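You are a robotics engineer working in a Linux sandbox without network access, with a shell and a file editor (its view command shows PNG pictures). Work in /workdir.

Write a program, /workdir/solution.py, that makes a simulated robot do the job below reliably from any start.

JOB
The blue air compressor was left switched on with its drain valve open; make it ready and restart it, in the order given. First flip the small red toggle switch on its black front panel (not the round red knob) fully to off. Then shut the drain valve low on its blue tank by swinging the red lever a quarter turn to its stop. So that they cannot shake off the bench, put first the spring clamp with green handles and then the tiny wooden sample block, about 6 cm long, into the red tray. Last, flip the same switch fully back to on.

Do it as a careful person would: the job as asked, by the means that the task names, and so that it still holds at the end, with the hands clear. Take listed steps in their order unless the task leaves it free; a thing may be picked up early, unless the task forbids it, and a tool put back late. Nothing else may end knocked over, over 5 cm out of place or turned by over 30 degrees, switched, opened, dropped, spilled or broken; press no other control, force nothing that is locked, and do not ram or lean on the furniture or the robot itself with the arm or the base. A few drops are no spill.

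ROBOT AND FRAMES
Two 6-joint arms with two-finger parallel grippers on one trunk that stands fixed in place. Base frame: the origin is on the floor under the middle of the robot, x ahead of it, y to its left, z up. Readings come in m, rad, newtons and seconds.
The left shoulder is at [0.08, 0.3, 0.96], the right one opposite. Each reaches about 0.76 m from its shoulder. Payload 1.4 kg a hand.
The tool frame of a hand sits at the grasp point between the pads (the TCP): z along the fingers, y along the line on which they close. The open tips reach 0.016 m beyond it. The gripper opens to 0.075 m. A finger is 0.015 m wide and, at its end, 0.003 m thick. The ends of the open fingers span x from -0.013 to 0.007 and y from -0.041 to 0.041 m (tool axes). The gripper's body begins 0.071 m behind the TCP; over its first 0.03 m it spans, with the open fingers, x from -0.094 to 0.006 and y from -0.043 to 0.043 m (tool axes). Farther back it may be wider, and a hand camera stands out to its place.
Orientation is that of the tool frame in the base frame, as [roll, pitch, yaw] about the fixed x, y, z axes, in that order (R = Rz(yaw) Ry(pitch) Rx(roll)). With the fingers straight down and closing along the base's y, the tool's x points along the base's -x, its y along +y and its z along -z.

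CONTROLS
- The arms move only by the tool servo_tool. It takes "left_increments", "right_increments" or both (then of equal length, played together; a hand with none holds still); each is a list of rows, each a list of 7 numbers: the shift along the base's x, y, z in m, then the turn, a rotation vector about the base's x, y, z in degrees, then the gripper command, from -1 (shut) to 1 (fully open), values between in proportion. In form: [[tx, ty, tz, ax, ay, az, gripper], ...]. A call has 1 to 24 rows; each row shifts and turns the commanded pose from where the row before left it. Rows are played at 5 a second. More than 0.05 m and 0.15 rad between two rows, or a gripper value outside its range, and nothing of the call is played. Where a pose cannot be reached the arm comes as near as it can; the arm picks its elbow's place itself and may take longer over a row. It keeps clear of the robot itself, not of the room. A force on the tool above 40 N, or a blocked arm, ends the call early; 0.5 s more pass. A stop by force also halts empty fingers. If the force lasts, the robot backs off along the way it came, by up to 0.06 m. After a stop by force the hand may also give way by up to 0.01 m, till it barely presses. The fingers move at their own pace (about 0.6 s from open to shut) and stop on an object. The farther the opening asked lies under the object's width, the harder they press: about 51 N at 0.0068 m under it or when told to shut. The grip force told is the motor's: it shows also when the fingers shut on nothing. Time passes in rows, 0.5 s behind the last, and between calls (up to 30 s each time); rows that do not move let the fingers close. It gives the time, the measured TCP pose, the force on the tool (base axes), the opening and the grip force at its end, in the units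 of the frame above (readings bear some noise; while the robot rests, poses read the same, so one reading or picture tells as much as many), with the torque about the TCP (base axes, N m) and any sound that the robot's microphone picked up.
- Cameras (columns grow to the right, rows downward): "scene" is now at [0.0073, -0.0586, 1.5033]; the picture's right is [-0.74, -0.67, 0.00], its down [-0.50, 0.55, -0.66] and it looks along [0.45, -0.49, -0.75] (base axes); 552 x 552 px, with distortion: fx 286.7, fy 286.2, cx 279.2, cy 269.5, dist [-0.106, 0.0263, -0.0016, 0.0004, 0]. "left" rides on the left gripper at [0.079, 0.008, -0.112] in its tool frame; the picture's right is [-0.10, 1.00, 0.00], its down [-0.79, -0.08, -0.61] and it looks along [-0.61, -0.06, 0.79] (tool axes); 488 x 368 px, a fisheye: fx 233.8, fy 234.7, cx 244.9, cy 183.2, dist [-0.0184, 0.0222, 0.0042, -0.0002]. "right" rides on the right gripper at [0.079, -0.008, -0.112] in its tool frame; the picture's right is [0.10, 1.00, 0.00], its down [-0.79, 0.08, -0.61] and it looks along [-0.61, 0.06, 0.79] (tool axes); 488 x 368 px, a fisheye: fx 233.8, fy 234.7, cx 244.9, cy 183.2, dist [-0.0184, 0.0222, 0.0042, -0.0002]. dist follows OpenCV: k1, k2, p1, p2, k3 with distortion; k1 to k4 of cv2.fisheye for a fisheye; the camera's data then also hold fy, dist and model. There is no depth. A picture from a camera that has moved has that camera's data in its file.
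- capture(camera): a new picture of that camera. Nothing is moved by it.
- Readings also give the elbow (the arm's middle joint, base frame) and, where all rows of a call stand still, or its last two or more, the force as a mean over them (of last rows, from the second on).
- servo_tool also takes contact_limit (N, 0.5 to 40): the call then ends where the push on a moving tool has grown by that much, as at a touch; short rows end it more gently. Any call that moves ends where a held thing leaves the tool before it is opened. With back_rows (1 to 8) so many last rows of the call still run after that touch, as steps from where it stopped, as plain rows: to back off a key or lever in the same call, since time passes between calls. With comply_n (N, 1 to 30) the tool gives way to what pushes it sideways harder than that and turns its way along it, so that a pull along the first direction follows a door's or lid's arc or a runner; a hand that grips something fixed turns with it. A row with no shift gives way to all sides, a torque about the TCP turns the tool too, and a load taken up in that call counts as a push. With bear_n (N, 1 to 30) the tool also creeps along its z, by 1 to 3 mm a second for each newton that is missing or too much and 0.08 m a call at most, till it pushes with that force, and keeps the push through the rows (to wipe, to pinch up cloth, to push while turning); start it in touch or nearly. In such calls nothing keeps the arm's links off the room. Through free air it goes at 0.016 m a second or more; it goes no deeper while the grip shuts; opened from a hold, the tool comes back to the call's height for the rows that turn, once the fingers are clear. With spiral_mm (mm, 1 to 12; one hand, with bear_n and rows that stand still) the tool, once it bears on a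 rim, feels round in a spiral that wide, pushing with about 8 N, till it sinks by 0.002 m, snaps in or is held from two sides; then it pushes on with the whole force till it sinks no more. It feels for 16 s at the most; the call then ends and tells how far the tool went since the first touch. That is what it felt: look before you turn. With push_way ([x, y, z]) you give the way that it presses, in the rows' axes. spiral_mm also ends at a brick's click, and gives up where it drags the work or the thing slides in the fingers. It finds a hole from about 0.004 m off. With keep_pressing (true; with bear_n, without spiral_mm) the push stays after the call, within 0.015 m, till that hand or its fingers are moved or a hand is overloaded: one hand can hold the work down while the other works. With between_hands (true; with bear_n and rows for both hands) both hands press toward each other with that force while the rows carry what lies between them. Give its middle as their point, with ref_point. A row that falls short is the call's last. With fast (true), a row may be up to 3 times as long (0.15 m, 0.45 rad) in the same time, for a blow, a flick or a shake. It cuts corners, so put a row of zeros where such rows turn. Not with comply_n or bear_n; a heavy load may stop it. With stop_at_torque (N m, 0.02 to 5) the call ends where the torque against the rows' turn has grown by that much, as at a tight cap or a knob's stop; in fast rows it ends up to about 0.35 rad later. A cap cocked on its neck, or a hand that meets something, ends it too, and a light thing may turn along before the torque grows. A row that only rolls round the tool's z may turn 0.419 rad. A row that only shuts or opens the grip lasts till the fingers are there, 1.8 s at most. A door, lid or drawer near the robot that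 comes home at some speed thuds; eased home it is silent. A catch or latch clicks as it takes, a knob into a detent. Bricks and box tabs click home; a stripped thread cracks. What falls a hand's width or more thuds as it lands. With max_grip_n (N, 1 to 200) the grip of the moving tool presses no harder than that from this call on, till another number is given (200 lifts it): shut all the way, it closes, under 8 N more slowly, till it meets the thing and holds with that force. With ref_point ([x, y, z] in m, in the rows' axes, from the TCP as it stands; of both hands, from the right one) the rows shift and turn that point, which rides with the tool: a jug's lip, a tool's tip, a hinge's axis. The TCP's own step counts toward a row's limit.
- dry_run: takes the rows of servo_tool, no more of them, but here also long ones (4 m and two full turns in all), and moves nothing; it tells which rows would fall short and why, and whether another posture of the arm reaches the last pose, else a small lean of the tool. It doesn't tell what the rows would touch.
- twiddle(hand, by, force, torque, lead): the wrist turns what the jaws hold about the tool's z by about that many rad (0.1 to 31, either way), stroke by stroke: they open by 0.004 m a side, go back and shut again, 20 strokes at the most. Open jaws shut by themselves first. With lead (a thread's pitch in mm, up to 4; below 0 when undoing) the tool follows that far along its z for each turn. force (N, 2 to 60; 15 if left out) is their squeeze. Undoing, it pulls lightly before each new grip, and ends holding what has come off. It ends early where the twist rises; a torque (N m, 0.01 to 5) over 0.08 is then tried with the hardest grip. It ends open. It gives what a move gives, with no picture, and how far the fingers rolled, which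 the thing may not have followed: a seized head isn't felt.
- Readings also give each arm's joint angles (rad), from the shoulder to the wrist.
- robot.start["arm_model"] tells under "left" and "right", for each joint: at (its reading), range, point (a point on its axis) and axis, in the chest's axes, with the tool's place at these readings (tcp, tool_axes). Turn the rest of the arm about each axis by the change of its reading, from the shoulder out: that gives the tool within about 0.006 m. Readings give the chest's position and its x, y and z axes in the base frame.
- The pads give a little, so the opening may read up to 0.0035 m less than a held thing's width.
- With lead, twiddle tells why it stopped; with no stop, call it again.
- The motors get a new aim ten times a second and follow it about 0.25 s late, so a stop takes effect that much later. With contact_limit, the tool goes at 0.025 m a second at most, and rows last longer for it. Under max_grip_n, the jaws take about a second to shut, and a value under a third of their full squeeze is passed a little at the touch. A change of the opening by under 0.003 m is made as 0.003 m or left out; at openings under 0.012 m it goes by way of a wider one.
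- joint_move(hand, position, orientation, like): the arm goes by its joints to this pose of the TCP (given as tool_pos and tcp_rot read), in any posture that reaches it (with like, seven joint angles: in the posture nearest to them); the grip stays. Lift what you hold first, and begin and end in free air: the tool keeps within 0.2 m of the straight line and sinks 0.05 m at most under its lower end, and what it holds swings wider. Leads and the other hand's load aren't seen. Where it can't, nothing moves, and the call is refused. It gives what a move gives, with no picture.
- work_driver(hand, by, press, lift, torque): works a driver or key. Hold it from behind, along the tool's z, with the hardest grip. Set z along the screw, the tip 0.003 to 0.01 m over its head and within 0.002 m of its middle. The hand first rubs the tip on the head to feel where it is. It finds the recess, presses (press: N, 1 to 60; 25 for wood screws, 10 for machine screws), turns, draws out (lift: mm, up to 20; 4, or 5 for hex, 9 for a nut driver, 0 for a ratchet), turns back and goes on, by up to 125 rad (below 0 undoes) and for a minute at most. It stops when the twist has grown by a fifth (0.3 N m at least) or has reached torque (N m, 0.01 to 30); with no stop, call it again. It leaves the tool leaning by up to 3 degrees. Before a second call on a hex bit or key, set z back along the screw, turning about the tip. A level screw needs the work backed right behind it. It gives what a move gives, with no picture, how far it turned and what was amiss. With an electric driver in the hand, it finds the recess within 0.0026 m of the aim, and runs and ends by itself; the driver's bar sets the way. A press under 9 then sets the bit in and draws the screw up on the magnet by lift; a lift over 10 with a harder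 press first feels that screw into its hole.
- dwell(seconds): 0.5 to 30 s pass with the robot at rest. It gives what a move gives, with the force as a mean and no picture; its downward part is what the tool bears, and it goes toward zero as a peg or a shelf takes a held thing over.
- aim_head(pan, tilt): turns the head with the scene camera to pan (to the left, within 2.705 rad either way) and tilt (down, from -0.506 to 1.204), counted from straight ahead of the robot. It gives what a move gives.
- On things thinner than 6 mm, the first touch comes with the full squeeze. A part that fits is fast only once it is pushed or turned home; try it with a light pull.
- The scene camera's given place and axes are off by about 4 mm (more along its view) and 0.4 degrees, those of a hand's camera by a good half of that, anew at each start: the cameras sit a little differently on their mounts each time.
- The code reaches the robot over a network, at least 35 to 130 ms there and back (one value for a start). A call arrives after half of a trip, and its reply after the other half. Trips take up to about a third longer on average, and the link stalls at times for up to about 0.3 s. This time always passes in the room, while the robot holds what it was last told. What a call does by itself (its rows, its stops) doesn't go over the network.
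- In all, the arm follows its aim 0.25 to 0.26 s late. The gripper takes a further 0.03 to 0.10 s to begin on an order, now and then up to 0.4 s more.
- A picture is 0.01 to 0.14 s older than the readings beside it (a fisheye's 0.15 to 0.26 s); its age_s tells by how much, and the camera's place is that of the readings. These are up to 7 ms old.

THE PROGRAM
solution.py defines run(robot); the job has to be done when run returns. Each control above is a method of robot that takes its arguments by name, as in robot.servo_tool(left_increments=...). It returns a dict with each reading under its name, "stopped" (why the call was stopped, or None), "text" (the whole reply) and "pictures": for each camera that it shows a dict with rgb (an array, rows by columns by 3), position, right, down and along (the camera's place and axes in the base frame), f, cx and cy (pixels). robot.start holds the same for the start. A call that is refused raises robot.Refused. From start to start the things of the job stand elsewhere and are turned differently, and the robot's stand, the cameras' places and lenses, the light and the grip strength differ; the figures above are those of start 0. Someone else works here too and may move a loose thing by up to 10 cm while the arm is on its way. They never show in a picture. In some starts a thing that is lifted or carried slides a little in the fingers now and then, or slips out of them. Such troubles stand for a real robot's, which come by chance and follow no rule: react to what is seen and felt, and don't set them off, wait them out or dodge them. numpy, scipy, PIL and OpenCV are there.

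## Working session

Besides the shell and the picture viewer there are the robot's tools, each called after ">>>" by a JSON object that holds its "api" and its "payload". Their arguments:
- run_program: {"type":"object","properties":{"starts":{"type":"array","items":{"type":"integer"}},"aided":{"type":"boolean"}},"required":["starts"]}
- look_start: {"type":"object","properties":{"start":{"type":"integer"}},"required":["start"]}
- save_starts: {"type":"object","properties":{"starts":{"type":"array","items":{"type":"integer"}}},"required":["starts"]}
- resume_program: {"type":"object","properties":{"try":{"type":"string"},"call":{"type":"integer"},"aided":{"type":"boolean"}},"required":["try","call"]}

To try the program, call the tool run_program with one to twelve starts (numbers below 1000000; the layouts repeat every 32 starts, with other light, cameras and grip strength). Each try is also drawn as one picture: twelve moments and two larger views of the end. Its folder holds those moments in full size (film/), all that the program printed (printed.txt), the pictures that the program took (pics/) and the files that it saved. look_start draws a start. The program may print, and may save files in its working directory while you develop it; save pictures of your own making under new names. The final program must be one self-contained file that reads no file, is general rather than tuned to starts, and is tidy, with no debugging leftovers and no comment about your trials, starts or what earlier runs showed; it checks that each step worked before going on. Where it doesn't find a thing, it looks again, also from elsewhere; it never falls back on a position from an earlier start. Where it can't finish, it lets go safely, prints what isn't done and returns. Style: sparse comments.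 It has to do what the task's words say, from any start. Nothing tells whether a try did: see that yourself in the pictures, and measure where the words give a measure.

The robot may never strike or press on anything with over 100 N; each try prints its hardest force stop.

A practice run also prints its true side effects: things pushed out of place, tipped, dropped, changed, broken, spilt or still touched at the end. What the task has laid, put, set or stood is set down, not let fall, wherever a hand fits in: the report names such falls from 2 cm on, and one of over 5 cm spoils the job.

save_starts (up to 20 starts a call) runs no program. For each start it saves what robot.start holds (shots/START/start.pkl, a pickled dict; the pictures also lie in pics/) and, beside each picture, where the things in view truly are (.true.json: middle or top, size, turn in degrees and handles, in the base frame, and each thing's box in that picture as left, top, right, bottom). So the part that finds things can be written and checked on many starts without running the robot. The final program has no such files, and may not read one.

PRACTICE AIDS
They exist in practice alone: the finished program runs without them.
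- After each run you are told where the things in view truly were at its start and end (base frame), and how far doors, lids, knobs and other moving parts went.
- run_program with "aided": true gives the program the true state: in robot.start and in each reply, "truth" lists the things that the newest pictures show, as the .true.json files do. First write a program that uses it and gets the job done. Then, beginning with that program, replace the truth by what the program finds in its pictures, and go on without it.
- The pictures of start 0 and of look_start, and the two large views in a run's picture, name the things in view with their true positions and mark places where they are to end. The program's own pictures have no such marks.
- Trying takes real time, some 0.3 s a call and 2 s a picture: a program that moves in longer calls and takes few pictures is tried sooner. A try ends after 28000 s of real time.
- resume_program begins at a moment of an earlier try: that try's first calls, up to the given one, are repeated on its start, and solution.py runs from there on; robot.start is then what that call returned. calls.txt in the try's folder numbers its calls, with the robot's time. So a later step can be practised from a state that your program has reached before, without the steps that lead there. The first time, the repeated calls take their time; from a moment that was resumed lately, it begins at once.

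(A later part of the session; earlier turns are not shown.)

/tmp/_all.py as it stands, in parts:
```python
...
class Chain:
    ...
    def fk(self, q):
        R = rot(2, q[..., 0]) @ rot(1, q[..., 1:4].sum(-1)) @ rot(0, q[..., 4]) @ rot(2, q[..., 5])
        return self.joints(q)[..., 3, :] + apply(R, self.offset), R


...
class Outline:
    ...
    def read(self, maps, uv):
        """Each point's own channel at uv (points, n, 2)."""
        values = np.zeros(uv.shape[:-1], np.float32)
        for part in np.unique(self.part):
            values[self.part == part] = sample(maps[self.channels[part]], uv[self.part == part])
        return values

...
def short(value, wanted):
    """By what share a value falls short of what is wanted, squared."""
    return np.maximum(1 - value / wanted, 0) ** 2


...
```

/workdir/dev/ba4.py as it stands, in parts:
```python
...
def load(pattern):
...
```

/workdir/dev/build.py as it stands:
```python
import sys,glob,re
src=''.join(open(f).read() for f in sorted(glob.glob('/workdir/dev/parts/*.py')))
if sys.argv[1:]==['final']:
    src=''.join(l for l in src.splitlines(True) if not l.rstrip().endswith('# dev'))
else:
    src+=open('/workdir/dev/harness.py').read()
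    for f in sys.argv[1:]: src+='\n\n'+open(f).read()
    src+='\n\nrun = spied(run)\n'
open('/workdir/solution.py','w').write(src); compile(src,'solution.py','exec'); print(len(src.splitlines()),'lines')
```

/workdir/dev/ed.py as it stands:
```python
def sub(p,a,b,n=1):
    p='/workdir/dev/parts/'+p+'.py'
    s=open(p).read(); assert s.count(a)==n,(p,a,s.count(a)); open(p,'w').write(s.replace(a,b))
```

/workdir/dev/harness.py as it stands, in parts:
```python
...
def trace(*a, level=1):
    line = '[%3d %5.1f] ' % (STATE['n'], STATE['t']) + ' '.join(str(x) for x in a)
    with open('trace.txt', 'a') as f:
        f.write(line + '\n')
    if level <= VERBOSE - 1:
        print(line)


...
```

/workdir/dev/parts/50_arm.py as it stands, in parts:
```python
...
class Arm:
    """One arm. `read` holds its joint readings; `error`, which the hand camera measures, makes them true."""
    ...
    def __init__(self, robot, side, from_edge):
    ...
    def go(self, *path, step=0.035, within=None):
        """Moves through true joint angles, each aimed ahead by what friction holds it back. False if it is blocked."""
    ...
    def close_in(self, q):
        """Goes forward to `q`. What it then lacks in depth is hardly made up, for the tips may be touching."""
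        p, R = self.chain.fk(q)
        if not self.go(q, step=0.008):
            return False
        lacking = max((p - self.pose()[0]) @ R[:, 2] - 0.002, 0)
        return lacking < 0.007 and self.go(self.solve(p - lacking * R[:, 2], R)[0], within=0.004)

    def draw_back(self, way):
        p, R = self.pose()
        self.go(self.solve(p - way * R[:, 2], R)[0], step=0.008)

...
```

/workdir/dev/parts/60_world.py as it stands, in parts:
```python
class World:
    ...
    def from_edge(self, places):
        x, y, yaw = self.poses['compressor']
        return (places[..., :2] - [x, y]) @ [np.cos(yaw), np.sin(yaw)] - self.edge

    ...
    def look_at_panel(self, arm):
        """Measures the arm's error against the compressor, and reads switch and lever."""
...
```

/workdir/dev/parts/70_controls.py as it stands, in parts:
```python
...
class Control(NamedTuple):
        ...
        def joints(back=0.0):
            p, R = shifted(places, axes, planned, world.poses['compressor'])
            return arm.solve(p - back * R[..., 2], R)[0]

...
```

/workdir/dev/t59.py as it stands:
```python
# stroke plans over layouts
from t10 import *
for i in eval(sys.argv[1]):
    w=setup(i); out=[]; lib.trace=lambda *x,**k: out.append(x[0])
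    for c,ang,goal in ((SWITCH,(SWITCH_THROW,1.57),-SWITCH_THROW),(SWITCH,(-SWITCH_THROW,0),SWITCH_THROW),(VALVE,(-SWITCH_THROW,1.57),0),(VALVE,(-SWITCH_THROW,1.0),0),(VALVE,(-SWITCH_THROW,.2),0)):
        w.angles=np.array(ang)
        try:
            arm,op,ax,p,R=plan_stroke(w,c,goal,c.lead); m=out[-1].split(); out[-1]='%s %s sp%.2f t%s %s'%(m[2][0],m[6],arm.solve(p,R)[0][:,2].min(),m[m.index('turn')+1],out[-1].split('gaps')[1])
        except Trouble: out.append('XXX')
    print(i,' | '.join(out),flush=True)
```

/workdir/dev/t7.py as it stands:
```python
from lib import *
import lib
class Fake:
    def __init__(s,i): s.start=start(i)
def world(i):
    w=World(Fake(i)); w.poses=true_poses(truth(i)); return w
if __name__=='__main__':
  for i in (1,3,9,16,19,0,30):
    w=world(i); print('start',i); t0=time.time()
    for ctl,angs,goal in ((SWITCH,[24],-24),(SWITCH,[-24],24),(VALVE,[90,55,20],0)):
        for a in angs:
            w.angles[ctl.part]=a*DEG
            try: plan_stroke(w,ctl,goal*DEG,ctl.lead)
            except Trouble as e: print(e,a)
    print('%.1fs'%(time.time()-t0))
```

```bash
cd /workdir; cat > /tmp/j.py <<'E'
import pickle,sys,numpy as np
np.set_printoptions(precision=4,suppress=True,linewidth=190)
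log=pickle.load(open('/workdir/runs/%s/log.pkl'%sys.argv[1],'rb'))
side=sys.argv[2]
for n in range(int(sys.argv[3]),int(sys.argv[4])+1):
    name,kw,r=log[n-1]
    if side+'_tool_pos' not in r: continue
    rows=np.array(kw.get(side+'_increments',np.zeros((0,7))))
    print(n,name[:5],len(rows),np.round(rows.sum(0)[:3]*1000,1),'p',r[side+'_tool_pos'],'q',r[side+'_joint angles'],'F',r[side+'_ft_force'],[l[:150] for l in r['text'].split('\n') if not l.startswith(('left','right','chest','head','t:','truth','stops so'))][:3])
E
python /tmp/j.py 027_start87 right 170 206; python /tmp/j.py 027_start87 left 58 65
```

```text
171 servo 8 [ 11.9  27.3 -68.7] p [0.509, 0.0385, 0.9416] q [0.684, 0.939, 0.0, 0.654, 1.031, 1.602, -0.38] F [2.5, 2.1, 2.3] []
172 servo 2 [-0.1  1.8 -7.1] p [0.5088, 0.0388, 0.9304] q [0.684, 0.96, 0.0, 0.654, 1.03, 1.6, -0.38] F [-3.4, -2.9, -0.2] []
173 servo 2 [ 0.9  2.2 18.1] p [0.5105, 0.0408, 0.9338] q [0.682, 0.949, 0.0, 0.665, 1.014, 1.592, -0.38] F [3.4, 3.4, 0.0] []
174 dwell 0 [0. 0. 0.] p [0.5105, 0.0408, 0.9338] q [0.682, 0.949, 0.0, 0.665, 1.014, 1.592, -0.38] F [4.0, 2.4, -0.2] []
176 servo 2 [ -4.7 -10.1 -20.2] p [0.5038, 0.0338, 0.9303] q [0.675, 1.051, 0.0, 0.463, 1.19, 1.573, -0.389] F [-5.6, -4.3, -1.6] []
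177 servo 2 [ -3.2  -3.1 -17.5] p [0.5004, 0.0304, 0.9107] q [0.674, 1.073, 0.0, 0.487, 1.189, 1.571, -0.38] F [-10.3, -7.4, -3.1] []
178 servo 2 [-1.4 -5.7 -6.4] p [0.5001, 0.0266, 0.903] q [0.674, 1.086, 0.0, 0.49, 1.196, 1.59, -0.379] F [4.1, 4.2, 4.0] []
179 servo 3 [-0.1  4.3 39.6] p [0.5001, 0.0281, 0.9364] q [0.672, 1.047, 0.0, 0.44, 1.234, 1.578, -0.382] F [6.5, 5.2, 1.7] []
180 servo 2 [  3.1   4.3 -33.4] p [0.5019, 0.0312, 0.9129] q [0.675, 1.061, 0.0, 0.504, 1.171, 1.578, -0.384] F [-1.2, -1.7, 0.9] []
181 servo 5 [ 9.7  8.  17.7] p [0.5119, 0.0408, 0.9189] q [0.675, 1.026, 0.0, 0.567, 1.073, 1.573, -0.384] F [4.0, 3.4, 0.4] []
182 servo 1 [0. 0. 0.] p [0.5118, 0.0408, 0.9187] q [0.675, 1.026, 0.0, 0.567, 1.073, 1.571, -0.384] F [2.2, 1.8, 0.5] []
183 servo 4 [ -1.5  -1.2 103.7] p [0.5118, 0.0403, 1.0168] q [0.674, 0.86, 0.0, 0.541, 1.086, 1.569, -0.386] F [9.2, 6.3, 3.5] []
184 servo 23 [-157.6 -552.1  157.7] p [0.3509, -0.5122, 1.1815] q [-0.639, -0.464, 0.0, 1.923, 0.363, 1.562, 0.042] F [0.5, 1.7, -0.7] []
185 aim_h 0 [0. 0. 0.] p [0.3508, -0.5122, 1.1815] q [-0.639, -0.466, 0.0, 1.923, 0.363, 1.562, 0.042] F [1.8, 1.0, 1.5] []
186 dwell 0 [0. 0. 0.] p [0.3508, -0.5123, 1.1814] q [-0.639, -0.466, 0.0, 1.923, 0.363, 1.562, 0.042] F [1.1, 0.8, 1.5] []
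188 servo 22 [ 145.2  521.7 -201.3] p [0.5013, 0.0057, 0.9867] q [0.634, 0.681, 0.0, 0.956, 0.906, 1.557, -0.403] F [-5.8, -5.3, -2.8] []
189 dwell 0 [0. 0. 0.] p [0.501, 0.0061, 0.9867] q [0.635, 0.681, 0.0, 0.956, 0.906, 1.557, -0.403] F [-4.9, -3.9, -2.8] []
191 servo 6 [  8.2  32.3 -67.4] p [0.508, 0.0404, 0.922] q [0.684, 0.988, 0.0, 0.628, 1.045, 1.587, -0.377] F [-10.7, -9.4, -3.1] []
192 servo 2 [ 4.4 -2.6 22.8] p [0.5093, 0.0393, 0.9291] q [0.679, 0.955, 0.0, 0.67, 1.016, 1.58, -0.375] F [4.2, 4.1, 0.6] []
193 servo 2 [ 1.8 -2.2  8.8] p [0.5106, 0.0381, 0.9355] q [0.677, 0.953, 0.0, 0.648, 1.031, 1.585, -0.377] F [-0.5, -0.1, -2.9] []
194 dwell 0 [0. 0. 0.] p [0.5106, 0.0382, 0.9355] q [0.677, 0.953, 0.0, 0.648, 1.031, 1.585, -0.377] F [-0.5, -0.4, -1.4] []
196 servo 2 [-11.1  -9.3 -50.9] p [0.5013, 0.0285, 0.9028] q [0.672, 1.047, 0.0, 0.572, 1.131, 1.578, -0.387] F [1.7, 1.0, 2.2] []
197 servo 3 [-18.5 -14.  -24.2] p [0.5006, 0.0277, 0.9014] q [0.672, 1.073, 0.0, 0.52, 1.169, 1.576, -0.382] F [5.9, 5.0, 8.7] []
198 servo 2 [18.3 11.3 33.8] p [0.5014, 0.0278, 0.9029] q [0.668, 1.025, 0.0, 0.614, 1.105, 1.573, -0.389] F [0.2, 1.5, -0.5] []
199 servo 3 [ 13.1  16.4 -16.9] p [0.5049, 0.0337, 0.9022] q [0.675, 1.051, 0.0, 0.572, 1.105, 1.58, -0.382] F [-6.3, -4.9, 3.2] []
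200 servo 3 [ -1.2  -6.1 -16.8] p [0.5064, 0.0314, 0.9014] q [0.67, 1.044, 0.0, 0.588, 1.096, 1.578, -0.382] F [0.5, 0.3, 9.3] []
201 servo 3 [ 8.3 11.1 12.5] p [0.5053, 0.0343, 0.9021] q [0.675, 1.059, 0.0, 0.555, 1.115, 1.578, -0.384] F [-3.5, -3.4, 6.4] []
202 servo 3 [ 3.5  1.4 12. ] p [0.5157, 0.0405, 0.903] q [0.672, 1.049, 0.0, 0.586, 1.04, 1.574, -0.384] F [7.9, 5.9, 5.1] []
203 servo 2 [ -4.1  -5.3 -11.4] p [0.5158, 0.0401, 0.9025] q [0.672, 1.065, 0.0, 0.555, 1.063, 1.578, -0.384] F [3.4, 2.7, 6.1] []
204 servo 2 [-5.  -3.6  7.7] p [0.5146, 0.041, 0.903] q [0.675, 1.054, 0.0, 0.574, 1.051, 1.578, -0.382] F [7.9, 5.3, 5.5] []
205 servo 1 [0. 0. 0.] p [0.5152, 0.0402, 0.9023] q [0.674, 1.058, 0.0, 0.571, 1.054, 1.58, -0.38] F [-2.0, -2.1, 2.0] []
206 servo 7 [  3.    2.4 100. ] p [0.5166, 0.0407, 0.9786] q [0.674, 0.925, 0.0, 0.557, 1.068, 1.583, -0.379] F [9.3, 6.1, 2.0] []
59 servo 2 [0.4 1.  7.1] p [0.7046, -0.0354, 0.988] q [0.529, 1.059, 0.0, 1.141, -0.555, 2.025, 1.874] F [-1.0, 0.4, -1.0] []
60 servo 2 [ -2.5   0.9 -41.6] p [0.7041, -0.0351, 0.9806] q [0.529, 1.07, 0.0, 1.148, -0.565, 2.025, 1.873] F [1.1, -1.5, 1.6] []
61 servo 2 [-1.8 -0.1 13.2] p [0.7028, -0.0352, 0.9705] q [0.529, 1.068, 0.0, 1.157, -0.536, 2.026, 1.873] F [9.4, -6.3, -2.1] []
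62 servo 2 [0.2 0.3 4.8] p [0.7034, -0.0345, 0.9719] q [0.529, 1.068, 0.0, 1.157, -0.541, 2.026, 1.873] F [1.0, -1.2, -1.3] []
63 servo 2 [-0.5 -0.4  3.4] p [0.7023, -0.0359, 0.9743] q [0.529, 1.068, 0.0, 1.161, -0.557, 2.019, 1.869] F [3.3, -1.9, -0.8] []
64 servo 6 [ 31.6  -3.5 -16.5] p [0.7153, -0.0369, 0.9762] q [0.525, 1.103, 0.0, 1.026, -0.412, 2.04, 1.848] F [4.2, -2.8, 0.4] ['stopped in row 6 (left hand): the force on the tool passed its limit at 47 N (the readings are from after the stop); the commanded pose is now the mea']
65 servo 6 [-32.3   1.   12.1] p [0.6847, -0.0364, 0.9807] q [0.546, 0.984, 0.0, 1.272, -0.562, 2.04, 1.862] F [7.5, -4.2, -2.0] []
```

View /workdir/runs/027_start87/fit_175_clamp.jpg

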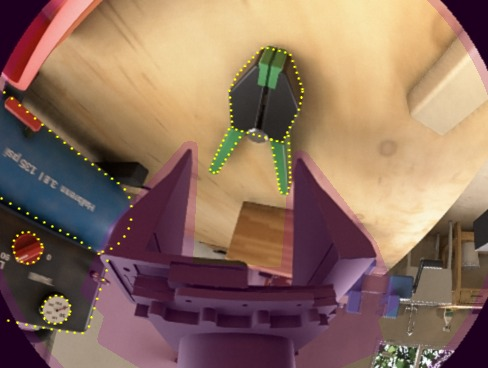

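```bash
cd /workdir; grep " go r" runs/027_start87/trace.txt | awk -F'[][ ]+' '$2<176' | sed 's/moved/\t/;' | cut -c1-140; python - <<'E'
import pickle
log=pickle.load(open('/workdir/runs/027_start87/log.pkl','rb'))
print(log[63][2]['text'][:600])
E
```

```text
[  4  13.9]   go r 0 [-3.1  0.7  0.4] 0.6 deg 	 [-811. -650.  -69. -631.   10.    7.] lag [-1. -1. -1. -4.  1.  0.]
[ 41  87.7]   go r 0 [-1.   4.  -1.4] 0.4 deg 	 [ 1435.  1568.  -880.  -642.   703. -1785.] lag [-3.  2.  3. -0. -4.  4.]
[ 44  90.3]   go r 0 [0.8 0.7 0.5] 0.2 deg 	 [ -60.  177. -331.  172.  -54.   48.] lag [-4.  7.  5.  3. -7.  7.]
[ 47  92.8]   go r 0 [-0.1  0.4 -0.5] 0.4 deg 	 [  4.  -7.  24. -27.   3.   0.] lag [  3. -15.  17.  -7.   5.   2.]
[ 48  94.6]   go r 0 [-1.5 -1.1 -6.2] 0.8 deg 	 [  32. -143.  273. -111.   26.   10.] lag [  5. -12.  -5.  -0.  11.   6.]
[ 50 102.9]   go r 0 [-1.8 -0.7  7.5] 1.1 deg 	 [-1238. -1590.   907.   612.  -700.  1775.] lag [ 3. -7. 15.  6. -1.  5.]
[ 70 139.9]   go r 0 [-1.2  0.   5.2] 0.8 deg 	 [ 1217.  1481.  -751.  -704.   584. -1616.] lag [  4.  24. -19.  15.  13.   7.]
[ 73 142.5]   go r 0 [ 0.4 -4.1 -0.2] 0.2 deg 	 [ -46.  145. -260.  133.  -49.    1.] lag [  3.  36. -45.  30.   5.  10.]
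[ 74 143.4]   go r 1 [ 1.5 -0.5 -0.4] 0.3 deg 	 [  4.  15. -28.  13.   3.   2.] lag [  7.  34. -42.  32.  16.  10.]
[ 77 145.8]   go r 0 [2.8 0.1 5.6] 1.0 deg 	 [ 14.  29. -51.  -7.  36.  10.] lag [ 11.  32. -27.   2.  26.  10.]
[ 78 146.9]   go r 1 [-2.2 -0.6 -8.3] 1.5 deg 	 [ 5.  2. 23. 19. 14. -0.] lag [10. 29. -5. 11. 20. 10.]
[ 79 148.3]   go r 2 [0.9 3.3 7.8] 1.2 deg 	 [ -1. -11. -16. -13. -18.   3.] lag [  8.  -5. -22.  -2.  12.   8.]
[ 80 149.2]   go r 3 [-1.3  1.   1.3] 0.3 deg 	 [  1.  -1.  24. -13.  10.  -6.] lag [  7.  39. -17.  10.  21.   0.]
[ 81 150.2]   go r 4 [-1.  1. -9.] 0.9 deg 	 [  0.  19. -11.  10.   2.   2.] lag [  5.  29. -31.  19.  22.   8.]
[ 82 152.0]   go r 0 [ 0.3 -1.2  1.3] 0.4 deg 	 [ -29.  175. -358.  167.  -28.  -12.] lag [  2.  38. -43.  21.  10.   4.]
[ 83 152.9]   go r 0 [-0.   1.8  0.2] 0.0 deg 	 [  5.  21. -37.  15.   7.   6.] lag [  6.  27. -18.   7.  18.   7.]
[ 94 165.5]   go r 0 [-0.4 -0.   2. ] 0.4 deg 	 [  39. -256.  459. -201.   42.    5.] lag [ 6. -7. -9.  5. 13. 13.]
[ 95 167.4]   go r 0 [ 0.1 -0.7 -2.5] 0.5 deg 	 [  46.   37.   22.  -40.   69. -602.] lag [ 9. 28. -9. -2. 21. -0.]
[ 99 176.8]   go r 0 [-1.1 -4.1 13.8] 1.9 deg 	 [-1212. -1536.   835.   646.  -586.  1592.] lag [  5. -14.  25.  12.  -6.  12.]
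[128 223.3]   go r 0 [-0.3  1.   3.3] 0.6 deg 	 [ 1206.  1518.  -871.  -508.   636. -1323.] lag [  5.  32. -26.  13.  11.  10.]
[131 225.9]   go r 0 [-1.6 -4.4 -2.2] 0.2 deg 	 [ -40.  155. -248.   90.  -16.   -2.] lag [  5.  51. -77.  46.   9.  11.]
[132 226.9]   go r 1 [1.8 1.4 1.1] 0.2 deg 	 [  5.  34. -82.  48.   1.   3.] lag [  7.  37. -43.  29.   9.   9.]
[133 227.9]   go r 2 [-1.5 -1.3 -1.1] 0.5 deg 	 [ -1. -26.  56. -21.  -3.  -5.] lag [  8.   2. -31.   8.  11.   4.]
[134 228.8]   go r 3 [0.  0.4 3.6] 0.3 deg 	 [  2.  10. -29.   9.   6.  -0.] lag [  7.  40. -40.  24.  15.  10.]
[135 229.8]   go r 4 [-0.2  0.3 -5. ] 0.3 deg 	 [ -1.   6.  19. -20.  -7.  -1.] lag [  7.  36. -31.  22.  11.  14.]
[138 232.2]   go r 0 [ 1.5 -0.5 -2.1] 0.1 deg 	 [  2.  15. -43.  24.   5.   3.] lag [  9.  27. -31.  26.  17.  14.]
[139 233.2]   go r 1 [-0.3 -0.1 -0.2] 0.3 deg 	 [  2. -14.  17.   2.  -2.   0.] lag [ 10.  -0. -30.  23.  20.  14.]
[140 234.7]   go r 0 [1.5 0.2 4.5] 0.5 deg 	 [  30. -150.  247.  -99.   25.    7.] lag [ 11.   1. -22.  15.  24.  21.]
[142 242.7]   go r 0 [-0.3 -2.6 13. ] 1.6 deg 	 [-1202. -1539.   927.   475.  -633.  1334.] lag [  4. -10.  21.  10.  -5.   7.]
[168 301.6]   go r 0 [-0.9  1.8  4.5] 0.5 deg 	 [1276. 1123. -985.  571.  -25. -469.] lag [ 8. 23. -2. -2.  1.  6.]
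[171 307.4]   go r 0 [-0.1 -1.9  7.1] 0.7 deg 	 [  36.  297. -304.  130.   38.   19.] lag [  8.  37. -19.   7.   8.  14.]
[172 308.3]   go r 1 [-0.3 -1.6 -4.1] 1.0 deg 	 [ 1. 16.  9. -9. -0.  0.] lag [  7.  25. -10.  -4.  -4.  13.]
[173 309.3]   go r 2 [ 1.4  0.4 -0.7] 0.2 deg 	 [ -2.  -4.  -1. -10.  -9.  -1.] lag [ 7. -8. -0. -5. -6. 12.]
t: 121.7
left_tool_pos: [0.7153, -0.0369, 0.9762]
left_tcp_rot: [-1.705, -0.209, -1.595]
left_ft_force: [4.2, -2.8, 0.4]
left_torque: [0.16, 0.1, 0.01]
left_width: 0.0709
left_gripper_force: 0.0
left_joint angles: [0.525, 1.103, 0.0, 1.026, -0.412, 2.04, 1.848]
left_elbow: [0.2809, 0.172, 1.079]
right_tool_pos: [0.3485, -0.5058, 1.1746]
right_tcp_rot: [2.906, 1.325, 2.279]
right_ft_force: [0.4, 0.0, -0.4]
right_torque: [-0.01, 0.01, 0.0]
right_width: 0.0711
right_gripper_force: 0.1
right_joint angles: [-0.632, -0.501, 0.0, 1.977, 0.333, 1.559, 0.056]
right_elbow: [-0.026, -0.2369, 1.191]
left 
```

```bash
cd /workdir; grep " go r\|BLOCK\|STOPP" runs/027_start56/trace.txt | awk -F'[][ ]+' '$2>30 && $2<215' | sed 's/moved.*lag/lag/;' | cut -c1-140; grep -n joint_move runs/027_start56/calls.txt | cut -c1-80
```

```text
[ 37  78.5]   go r 0 [-0.5  4.4  5.3] 0.6 deg lag [-3. 14.  4. -7.  0.  2.]
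[ 40  81.1]   go r 0 [ 0.5 -1.3  2. ] 0.6 deg lag [ -2.  15.  -4.   4.  -7. -10.]
[ 41  82.2]   go r 1 [-0.4 -0.1 -2.5] 0.3 deg lag [ -2.  14.   5.   4.  -7. -10.]
[ 42  83.2]   go r 2 [ 0.4 -0.3 -2.7] 0.6 deg lag [-1.  9. -3.  1. -5. -3.]
[ 43  84.2]   go r 3 [-0.2  0.5 -2.2] 0.2 deg lag [ -2. -17.   8.  -7.  -4.  -1.]
[ 44  85.2]   go r 4 [ 0.2 -0.8 -1. ] 0.1 deg lag [ -1. -17.   5.  -6.  -2.  -8.]
[ 47  87.6]   go r 0 [-1.   0.6  1.1] 0.3 deg lag [  3.  20. -17.   9.   7.  -4.]
[ 48  89.8]   go r 0 [ 0.3  0.5 -2. ] 0.2 deg lag [  3. -21.  12. -12.   6.  -1.]
[ 50  97.9]   go r 0 [-3.3  1.6  4.2] 1.2 deg lag [-3.  0.  2. 16. -8.  6.]
[ 76 141.9]   go r 0 [-0.5  4.   8.1] 1.1 deg lag [-4. 20. -1. -3. -2. -2.]
[ 79 144.6]   go r 0 [-0.  -0.7 -0.7] 0.2 deg lag [ -2.  24. -20.  14.  -2.  -5.]
[ 82 147.1]   go r 0 [ 0.2  0.4 -5. ] 0.8 deg lag [ 2. 10. -1. -5.  3.  0.]
[ 83 148.1]   go r 1 [-0.8 -0.1 -4.8] 0.3 deg lag [  2. -19.  -5.   0.  -2.  -1.]
[ 84 149.1]   go r 2 [-0.5 -0.1 -1.9] 0.2 deg lag [  2. -19. -12.   3.   3.  -3.]
[ 85 150.8]   go r 0 [0.3 0.6 1.9] 0.4 deg lag [  3. -15.   0.  -4.  10.   4.]
[ 87 158.8]   go r 0 [-2.1  2.   7. ] 1.5 deg lag [-5.  3. -3. 14. -6.  4.]
[123 202.1] BLOCKED
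[154 248.7]   go r 0 [0.2 2.3 3.9] 0.6 deg lag [-1. 12.  3. -3. -1. -0.]
[157 251.4]   go r 0 [-0.1  0.6 -3.8] 0.4 deg lag [-3.  7. -1. -7. -2. -4.]
[158 252.4]   go r 1 [ 0.2 -0.4 -1.1] 0.0 deg lag [ -3. -19.   2.  -7.  -2.  -6.]
[161 255.0]   go r 0 [0.7 1.1 9.5] 1.0 deg lag [ 1. 13. 15. -6.  2. -0.]
[162 256.0]   go r 1 [-1.7  0.3 -4.3] 0.5 deg lag [-0. 17. -5.  2. -4.  2.]
[163 257.0]   go r 2 [-0.3  0.2 -5.9] 0.7 deg lag [-1.  6.  1. -4. -5.  3.]
[164 257.9]   go r 3 [-0.5 -0.2 -5.6] 0.5 deg lag [ -1. -25.   1.  -7.  -5.  -2.]
[165 259.0]   go r 4 [-0.3  0.9  4.2] 0.4 deg lag [ -2. -16.  -6.  -2.  -4.  -4.]
[166 260.8]   go r 0 [-0.1  0.6  0.3] 0.4 deg lag [  2. -18.  -5.   0.   7.   6.]
[168 269.2]   go r 0 [-2.   1.1 11.8] 2.0 deg lag [-4. -1.  5. 10. -6.  8.]
[193 329.3]   go r 0 [-4.3 -1.5 -5.2] 1.1 deg lag [ -0.   9. -12.   5.  -4.  -7.]
[196 333.2]   go r 0 [-1.9  1.8  5.6] 0.6 deg lag [ -6.  27. -24.  11.  -6.  -3.]
[197 334.2]   go r 1 [-0.2  0.4 -1.8] 0.3 deg lag [ -6.  22. -21.  10.  -7. -10.]
[200 346.2]   go r 0 [-0.  -0.9 -0.7] 0.3 deg lag [ -3.  18. -11.  13.  -2.  -7.]
[203 349.6]   go r 0 [-0.3 -0.3 -1.4] 0.3 deg lag [ 2. 18. -6. -0.  3. -0.]
[206 352.5]   go r 0 [ -2.5  -1.8 -10.5] 1.6 deg lag [ -5.   2. -24.   5.  -4.  -5.]
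[207 353.5]   go r 1 [1.9 1.4 6.5] 1.1 deg lag [ -5. -13.  -8.   2.  -4.  -6.]
[208 354.6]   go r 2 [1.4 0.9 0.3] 0.4 deg lag [-4. 10. -5.  6. -3. -6.]
[209 355.8]   go r 0 [0.1 0.1 6.4] 0.7 deg lag [-4.  0. -9.  3. -0. -8.]
[210 356.7]   go r 0 [1.7 0.1 1.1] 0.5 deg lag [ -2.  12. -13.   9.   4.  -7.]
[211 357.7]   go r 1 [0.6 0.  1. ] 0.2 deg lag [-2. 12. -9.  8.  3. -5.]
[213 360.7] STOPPED stopped in row 6 (right hand): the held thing left the tool; the commanded pose is now the measured one
126:126 206.9 s joint_move
214:214 361.5 s joint_move
```

```bash
cd /workdir/dev
cat > e5.py <<'E'
from ed import sub
sub('60_world', '''[Arm(robot, side, self.from_edge) for side''', '''[Arm(self, robot, side) for side''')
sub('50_arm', '''    def __init__(self, robot, side, from_edge):
        self.robot, self.side, self.sign, self.from_edge = robot, side, 1 if side == 'left' else -1, from_edge
''', '''    def __init__(self, world, robot, side):
        self.world, self.robot, self.side, self.sign = world, robot, side, 1 if side == 'left' else -1
''')
sub('50_arm', 'short(self.from_edge(p), 0.14)', 'short(self.world.from_edge(p), 0.14)')
sub('50_arm', '''                self.aim, self.adrift = self.read.copy(), True
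''', '''                for arm in self.world.arms:
                    arm.aim, arm.adrift = arm.read.copy(), True
''')
sub('50_arm', '''    def close_in(self, q):
        """Goes forward to `q`. What it then lacks in depth is hardly made up, for the tips may be touching."""
        p, R = self.chain.fk(q)
        if not self.go(q, step=0.008):
            return False
''', '''    def close_in(self, way):
        """Goes forward to way(0) in stages, which makes up errors without any joint turning back."""
        p, R = self.chain.fk(way(0.0))
        if not (self.go(way(0.025)) and self.go(way(0.02), within=0.003) and self.go(way(0.015), way(0.0), step=0.005)):
            return False
        # What then lacks in depth is hardly made up, for the tips may be touching.
''')
sub('70_controls', '''        arm.go(joints(0.028)[0], within=0.002)
        world.look_at_panel(arm)
        arm.go(joints(0.028)[0], within=0.002)
''', '''        arm.go(joints(0.031)[0], within=0.005)
        world.look_at_panel(arm)
''')
sub('70_controls', '''arm.close_in(joints()[0])):
            arm.draw_back(0.03)
''', '''arm.close_in(lambda back: joints(back)[0])):
            arm.draw_back(0.03)
''')
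sub('70_controls', 'opening = min(0.072, ', 'opening = min(0.074, ')
sub('70_controls', '0.019, (0.048, 0.0124)', '0.0185, (0.05, 0.0124)')
sub('90_run', '''            break
        except (Trouble, robot.Refused) as trouble:
''', '''            break
        except (Trouble, robot.Refused, ValueError, LookupError) as trouble:
            trace('TROUBLE', __import__('traceback').format_exc())  # dev
''')
E
python e5.py; cat t10.py | head -40; (python t59.py "range(16)" > /tmp/o0 2>&1 & python t59.py "range(16,32)" > /tmp/o1 2>&1; wait); cat /tmp/o0 /tmp/o1
```

```text
from lib import *
from t7 import world
import lib
def setup(i):
    w=world(i); w.edge=-0.435; w.centre=placed(np.array([-0.26,-0.03,0]),w.poses['compressor'])[:2]
    for a in w.arms: a.read=w.rest(a)
    w.poses.setdefault('timber',np.r_[placed(np.array([-0.213,0.23,0]),w.poses['compressor'])[:2],w.poses['compressor'][2]-0.175])
    w.poses.setdefault('block',np.r_[placed(np.array([-0.33,-0.2,0]),w.poses['compressor'])[:2],0.3])
    w.forms={'clamp':CLAMP,'block':FORMS['block'][0],'tray':TRAY,'timber':TIMBER}
    return w
if __name__=='__main__':
  import lib; lib.VERB=len(sys.argv)>2; ims=[]
  for i in eval(sys.argv[1]):
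    w=setup(i); t0=time.time(); out=''
    im=np.full((250,250,3),255,np.uint8); c=w.centre
    def px(P): return (np.stack([125-(P[:,1]-c[1]+0.05)*400,125-(P[:,0]-c[0])*400],-1)).astype(np.int32)
    def dr(sh,pose,col):
        for _,C in at_pose(sh,pose): cv2.polylines(im,[cv2.convexHull(px(C))],True,col)
    for n in w.forms: dr(w.forms[n].shape,w.poses[n],(0,0,255) if n=='tray' else (150,150,150))
    for n in ('clamp','block'):
      for k in range(3):
        try: way,relay=plan_carry(w,n,k<1)
        except Trouble as e: out+=str(e); break
        out+=' | %s %s pick %.1f lean %.0f/%.0f w%.0f'%(n[0],way.arm.side[0],way.pick(w)[0],way.lean/DEG,way.tilt/DEG,way.grip.width*1000)
        if relay is None:
            ps,cs=way.landings(w,*tray_places(w,way.thing)); w.poses[n]=p=ps[cs.argmin()]
            g=footprints(w,way.thing,[p[:2]],15*DEG); j=np.abs(wrap(g[0][:,2]-p[2])).argmin()
            q=way.arm.solve(*way.hold().at(p))[0]; gp=np.min(way.arm.gaps(way.arm.raised(q[None],np.array([0,.025,.06,.1])),way.hold().opening,w.poses,[n]),-1)
            out+=' gap %.0f f %.0f r %.0f'%(g[1][j]*1000,gp[0]*1000,gp[1]*1000)
        else: w.poses[n]=relay; out+=' RELAY'
        dr(way.thing.shape,w.poses[n],(0,150,0) if relay is None else (255,0,0))
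        if relay is None: break
    out+=' look %.2f'%min(a.lookout(w.poses['tray'][:2],w.poses)[0] for a in w.arms)
    print(i,out,'%.1fs'%(time.time()-t0)); cv2.putText(im,str(i),(3,14),0,0.5,(0,0,0)); ims.append(im)
  tile(ims,8,'/tmp/m%d.png'%i)
0 r 1.39 sp1.30 t11  [ 3. 25. 85.] | r 1.02 sp1.14 t17  [  2.  53. 113.] | r 4.40 sp1.11 t40  [ 5. 13. 13.] | r 3.25 sp1.11 t29  [ 3. 16. 25.] | r 2.23 sp1.09 t17  [ 2. 15. 28.]
1 l 1.02 sp1.15 t17  [ 2. 31. 64.] | l 1.02 sp0.98 t17  [  2.  62. 113.] | l 4.54 sp1.13 t29  [ 4. 19. 28.] | l 3.25 sp1.09 t29  [ 3. 16. 25.] | l 2.23 sp1.07 t17  [ 2. 15. 28.]
2 l 1.02 sp0.89 t17  [ 2. 39. 63.] | l 1.02 sp0.67 t17  [  2.  62. 113.] | l 4.41 sp0.89 t40  [ 5. 12. 13.] | l 3.25 sp0.85 t29  [ 3. 16. 25.] | l 2.23 sp0.82 t17  [ 2. 15. 28.]
3 l 1.02 sp0.66 t17  [ 2. 43. 62.] | l 1.13 sp0.42 t11  [  3.  67. 129.] | l 4.43 sp0.68 t40  [ 5. 12. 13.] | l 3.25 sp0.63 t29  [ 3. 16. 25.] | l 2.23 sp0.60 t17  [ 2. 15. 28.]
4 l 1.02 sp1.04 t17  [ 2. 35. 64.] | l 1.02 sp0.86 t17  [  2.  62. 113.] | l 4.41 sp1.03 t40  [ 5. 12. 13.] | l 3.25 sp1.00 t29  [ 3. 16. 25.] | l 2.23 sp0.97 t17  [ 2. 15. 28.]
5 l 1.02 sp1.15 t17  [ 2. 31. 64.] | l 1.02 sp0.98 t17  [  2.  62. 113.] | l 4.40 sp1.12 t40  [ 5. 12. 13.] | l 3.25 sp1.09 t29  [ 3. 16. 25.] | l 2.23 sp1.07 t17  [ 2. 15. 28.]
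6 l 1.02 sp1.35 t17  [ 2. 37. 63.] | l 1.02 sp1.20 t17  [  2.  62. 113.] | l 4.74 sp1.33 t40  [ 4. 13. 28.] | l 3.36 sp1.32 t29  [ 3. 14. 33.] | l 2.23 sp1.31 t17  [ 2. 15. 28.]
7 l 1.02 sp1.39 t17  [ 2. 34. 64.] | l 1.02 sp1.24 t17  [  2.  62. 113.] | l 4.40 sp1.38 t40  [ 5. 13. 13.] | l 3.25 sp1.36 t29  [ 3. 16. 25.] | l 2.23 sp1.34 t17  [ 2. 15. 28.]
8 l 1.02 sp0.66 t17  [ 2. 43. 62.] | l 1.13 sp0.42 t11  [  3.  67. 129.] | l 4.42 sp0.68 t40  [ 5. 12. 13.] | l 3.25 sp0.63 t29  [ 3. 16. 25.] | l 2.23 sp0.60 t17  [ 2. 15. 28.]
9 l 1.27 sp0.31 t17  [ 2. 48. 68.] | r 1.11 sp0.47 t11  [  3.  67. 129.] | r 4.70 sp0.50 t34  [ 4. 15. 28.] | l 3.42 sp0.43 t23  [ 5. 12. 19.] | r 2.42 sp0.37 t23  [ 2. 10. 27.]
10 r 1.39 sp1.30 t11  [ 3. 25. 85.] | r 1.02 sp1.14 t17  [  2.  53. 113.] | r 4.40 sp1.11 t40  [ 5. 13. 13.] | r 3.25 sp1.11 t29  [ 3. 16. 25.] | r 2.23 sp1.09 t17  [ 2. 15. 28.]
11 l 1.02 sp1.15 t17  [ 2. 31. 64.] | l 1.02 sp0.98 t17  [  2.  62. 113.] | l 4.40 sp1.12 t40  [ 5. 12. 13.] | l 3.25 sp1.09 t29  [ 3. 16. 25.] | l 2.23 sp1.07 t17  [ 2. 15. 28.]
12 l 1.02 sp1.39 t17  [ 2. 34. 64.] | l 1.02 sp1.24 t17  [  2.  62. 113.] | l 4.40 sp1.38 t40  [ 5. 13. 13.] | l 3.25 sp1.35 t29  [ 3. 16. 25.] | l 2.23 sp1.33 t17  [ 2. 15. 28.]
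13 l 1.27 sp0.31 t17  [ 2. 48. 68.] | r 1.11 sp0.47 t11  [  3.  67. 129.] | r 4.70 sp0.50 t34  [ 4. 15. 28.] | l 3.42 sp0.43 t23  [ 5. 12. 19.] | r 2.42 sp0.37 t23  [ 2. 10. 27.]
14 l 1.02 sp0.66 t17  [ 2. 43. 62.] | l 1.13 sp0.42 t11  [  3.  67. 129.] | l 4.51 sp0.67 t29  [ 4. 19. 28.] | l 3.25 sp0.63 t29  [ 3. 16. 25.] | l 2.23 sp0.60 t17  [ 2. 15. 28.]
15 l 1.02 sp0.66 t17  [ 2. 43. 62.] | l 1.13 sp0.42 t11  [  3.  67. 129.] | l 4.41 sp0.68 t40  [ 5. 12. 13.] | l 3.25 sp0.63 t29  [ 3. 16. 25.] | l 2.23 sp0.60 t17  [ 2. 15. 28.]
16 r 1.02 sp1.24 t17  [ 2. 40. 63.] | r 1.02 sp1.08 t17  [  2.  67. 113.] | r 5.20 sp0.69 t52  [ 2.  9. 13.] | r 2.08 sp0.65 t57  [ 6. 11. 12.] | l 1.21 sp0.52 t17  [ 4. 17. 27.]
17 l 1.07 sp1.50 t17  [ 2. 24. 65.] | l 1.02 sp1.36 t17  [  2.  62. 113.] | l 4.40 sp1.47 t40  [ 5. 13. 13.] | l 3.28 sp1.45 t29  [ 3. 16. 25.] | l 2.16 sp1.42 t23  [ 3. 10. 13.]
18 l 1.02 sp1.22 t17  [ 2. 41. 63.] | l 1.02 sp1.06 t17  [  2.  62. 113.] | l 4.41 sp1.24 t40  [ 5. 12. 13.] | l 3.25 sp1.21 t29  [ 3. 16. 25.] | l 2.23 sp1.19 t17  [ 2. 15. 28.]
19 l 1.02 sp1.05 t17  [ 2. 42. 62.] | l 1.02 sp0.86 t17  [  2.  62. 112.] | r 4.42 sp0.53 t40  [ 4. 14. 19.] | l 3.25 sp1.05 t29  [ 3. 16. 25.] | l 2.23 sp1.03 t17  [ 2. 15. 28.]
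20 l 1.02 sp1.15 t17  [ 2. 31. 64.] | l 1.02 sp0.98 t17  [  2.  62. 113.] | l 4.40 sp1.12 t40  [ 5. 12. 13.] | l 3.25 sp1.09 t29  [ 3. 16. 25.] | l 2.23 sp1.07 t17  [ 2. 15. 28.]
21 l 1.02 sp1.05 t17  [ 2. 44. 62.] | l 1.02 sp0.86 t17  [  2.  62. 112.] | r 4.58 sp0.51 t34  [ 4. 15. 28.] | l 3.34 sp1.03 t34  [ 3. 13. 25.] | l 2.23 sp1.03 t17  [ 2. 15. 28.]
22 l 1.02 sp0.89 t17  [ 2. 40. 63.] | l 1.02 sp0.67 t17  [  2.  62. 113.] | l 4.42 sp0.89 t40  [ 5. 12. 13.] | l 3.25 sp0.85 t29  [ 3. 16. 25.] | l 2.23 sp0.83 t17  [ 2. 15. 28.]
23 l 1.26 sp0.31 t17  [ 2. 48. 68.] | r 1.10 sp0.39 t17  [  2.  52. 112.] | r 4.70 sp0.51 t34  [ 4. 15. 28.] | l 3.42 sp0.44 t23  [ 5. 12. 19.] | r 2.40 sp0.38 t23  [ 2. 10. 27.]
24 l 1.27 sp0.31 t17  [ 2. 48. 68.] | r 1.11 sp0.47 t11  [  3.  67. 129.] | r 4.70 sp0.50 t34  [ 4. 15. 28.] | l 3.42 sp0.43 t23  [ 5. 12. 19.] | r 2.42 sp0.37 t23  [ 2. 10. 27.]
25 l 1.02 sp0.89 t17  [ 2. 40. 63.] | l 1.02 sp0.67 t17  [  2.  62. 113.] | l 4.41 sp0.89 t40  [ 5. 12. 13.] | l 3.25 sp0.85 t29  [ 3. 16. 25.] | l 2.23 sp0.82 t17  [ 2. 15. 28.]
26 l 1.02 sp1.15 t17  [ 2. 31. 64.] | l 1.02 sp0.98 t17  [  2.  62. 113.] | l 4.40 sp1.12 t40  [ 5. 12. 13.] | l 3.25 sp1.09 t29  [ 3. 16. 25.] | l 2.23 sp1.07 t17  [ 2. 15. 28.]
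27 l 1.27 sp0.31 t17  [ 2. 48. 68.] | r 1.11 sp0.47 t11  [  3.  67. 129.] | r 4.70 sp0.50 t34  [ 4. 15. 28.] | r 3.47 sp0.40 t29  [ 4. 12. 25.] | r 2.42 sp0.37 t23  [ 2. 10. 27.]
28 l 1.02 sp0.89 t17  [ 2. 39. 63.] | l 1.02 sp0.67 t17  [  2.  62. 113.] | l 4.44 sp0.79 t46  [ 2. 16. 19.] | l 3.25 sp0.85 t29  [ 3. 16. 25.] | l 2.23 sp0.82 t17  [ 2. 15. 28.]
29 l 1.02 sp1.15 t17  [ 2. 31. 64.] | l 1.02 sp0.98 t17  [  2.  62. 113.] | l 4.58 sp1.12 t34  [ 4. 15. 28.] | l 3.33 sp1.09 t29  [ 3. 16. 25.] | l 2.23 sp1.07 t17  [ 2. 15. 28.]
30 l 1.02 sp0.66 t17  [ 2. 36. 62.] | l 1.13 sp0.42 t11  [  3.  67. 129.] | l 5.34 sp0.57 t46  [ 5.  7. 22.] | l 3.61 sp0.42 t46  [ 3. 10. 19.] | l 2.05 sp0.58 t23  [ 3. 10. 21.]
31 l 1.02 sp0.66 t17  [ 2. 43. 62.] | l 1.13 sp0.42 t11  [  3.  67. 129.] | l 4.74 sp0.62 t40  [ 4. 13. 28.] | l 3.34 sp0.61 t34  [ 3. 13. 25.] | l 2.23 sp0.60 t17  [ 2. 15. 28.]
```

```bash
cd /workdir; python dev/build.py; python -c "import ast;ast.parse(open('solution.py').read())"
```

```text
1735 lines
```

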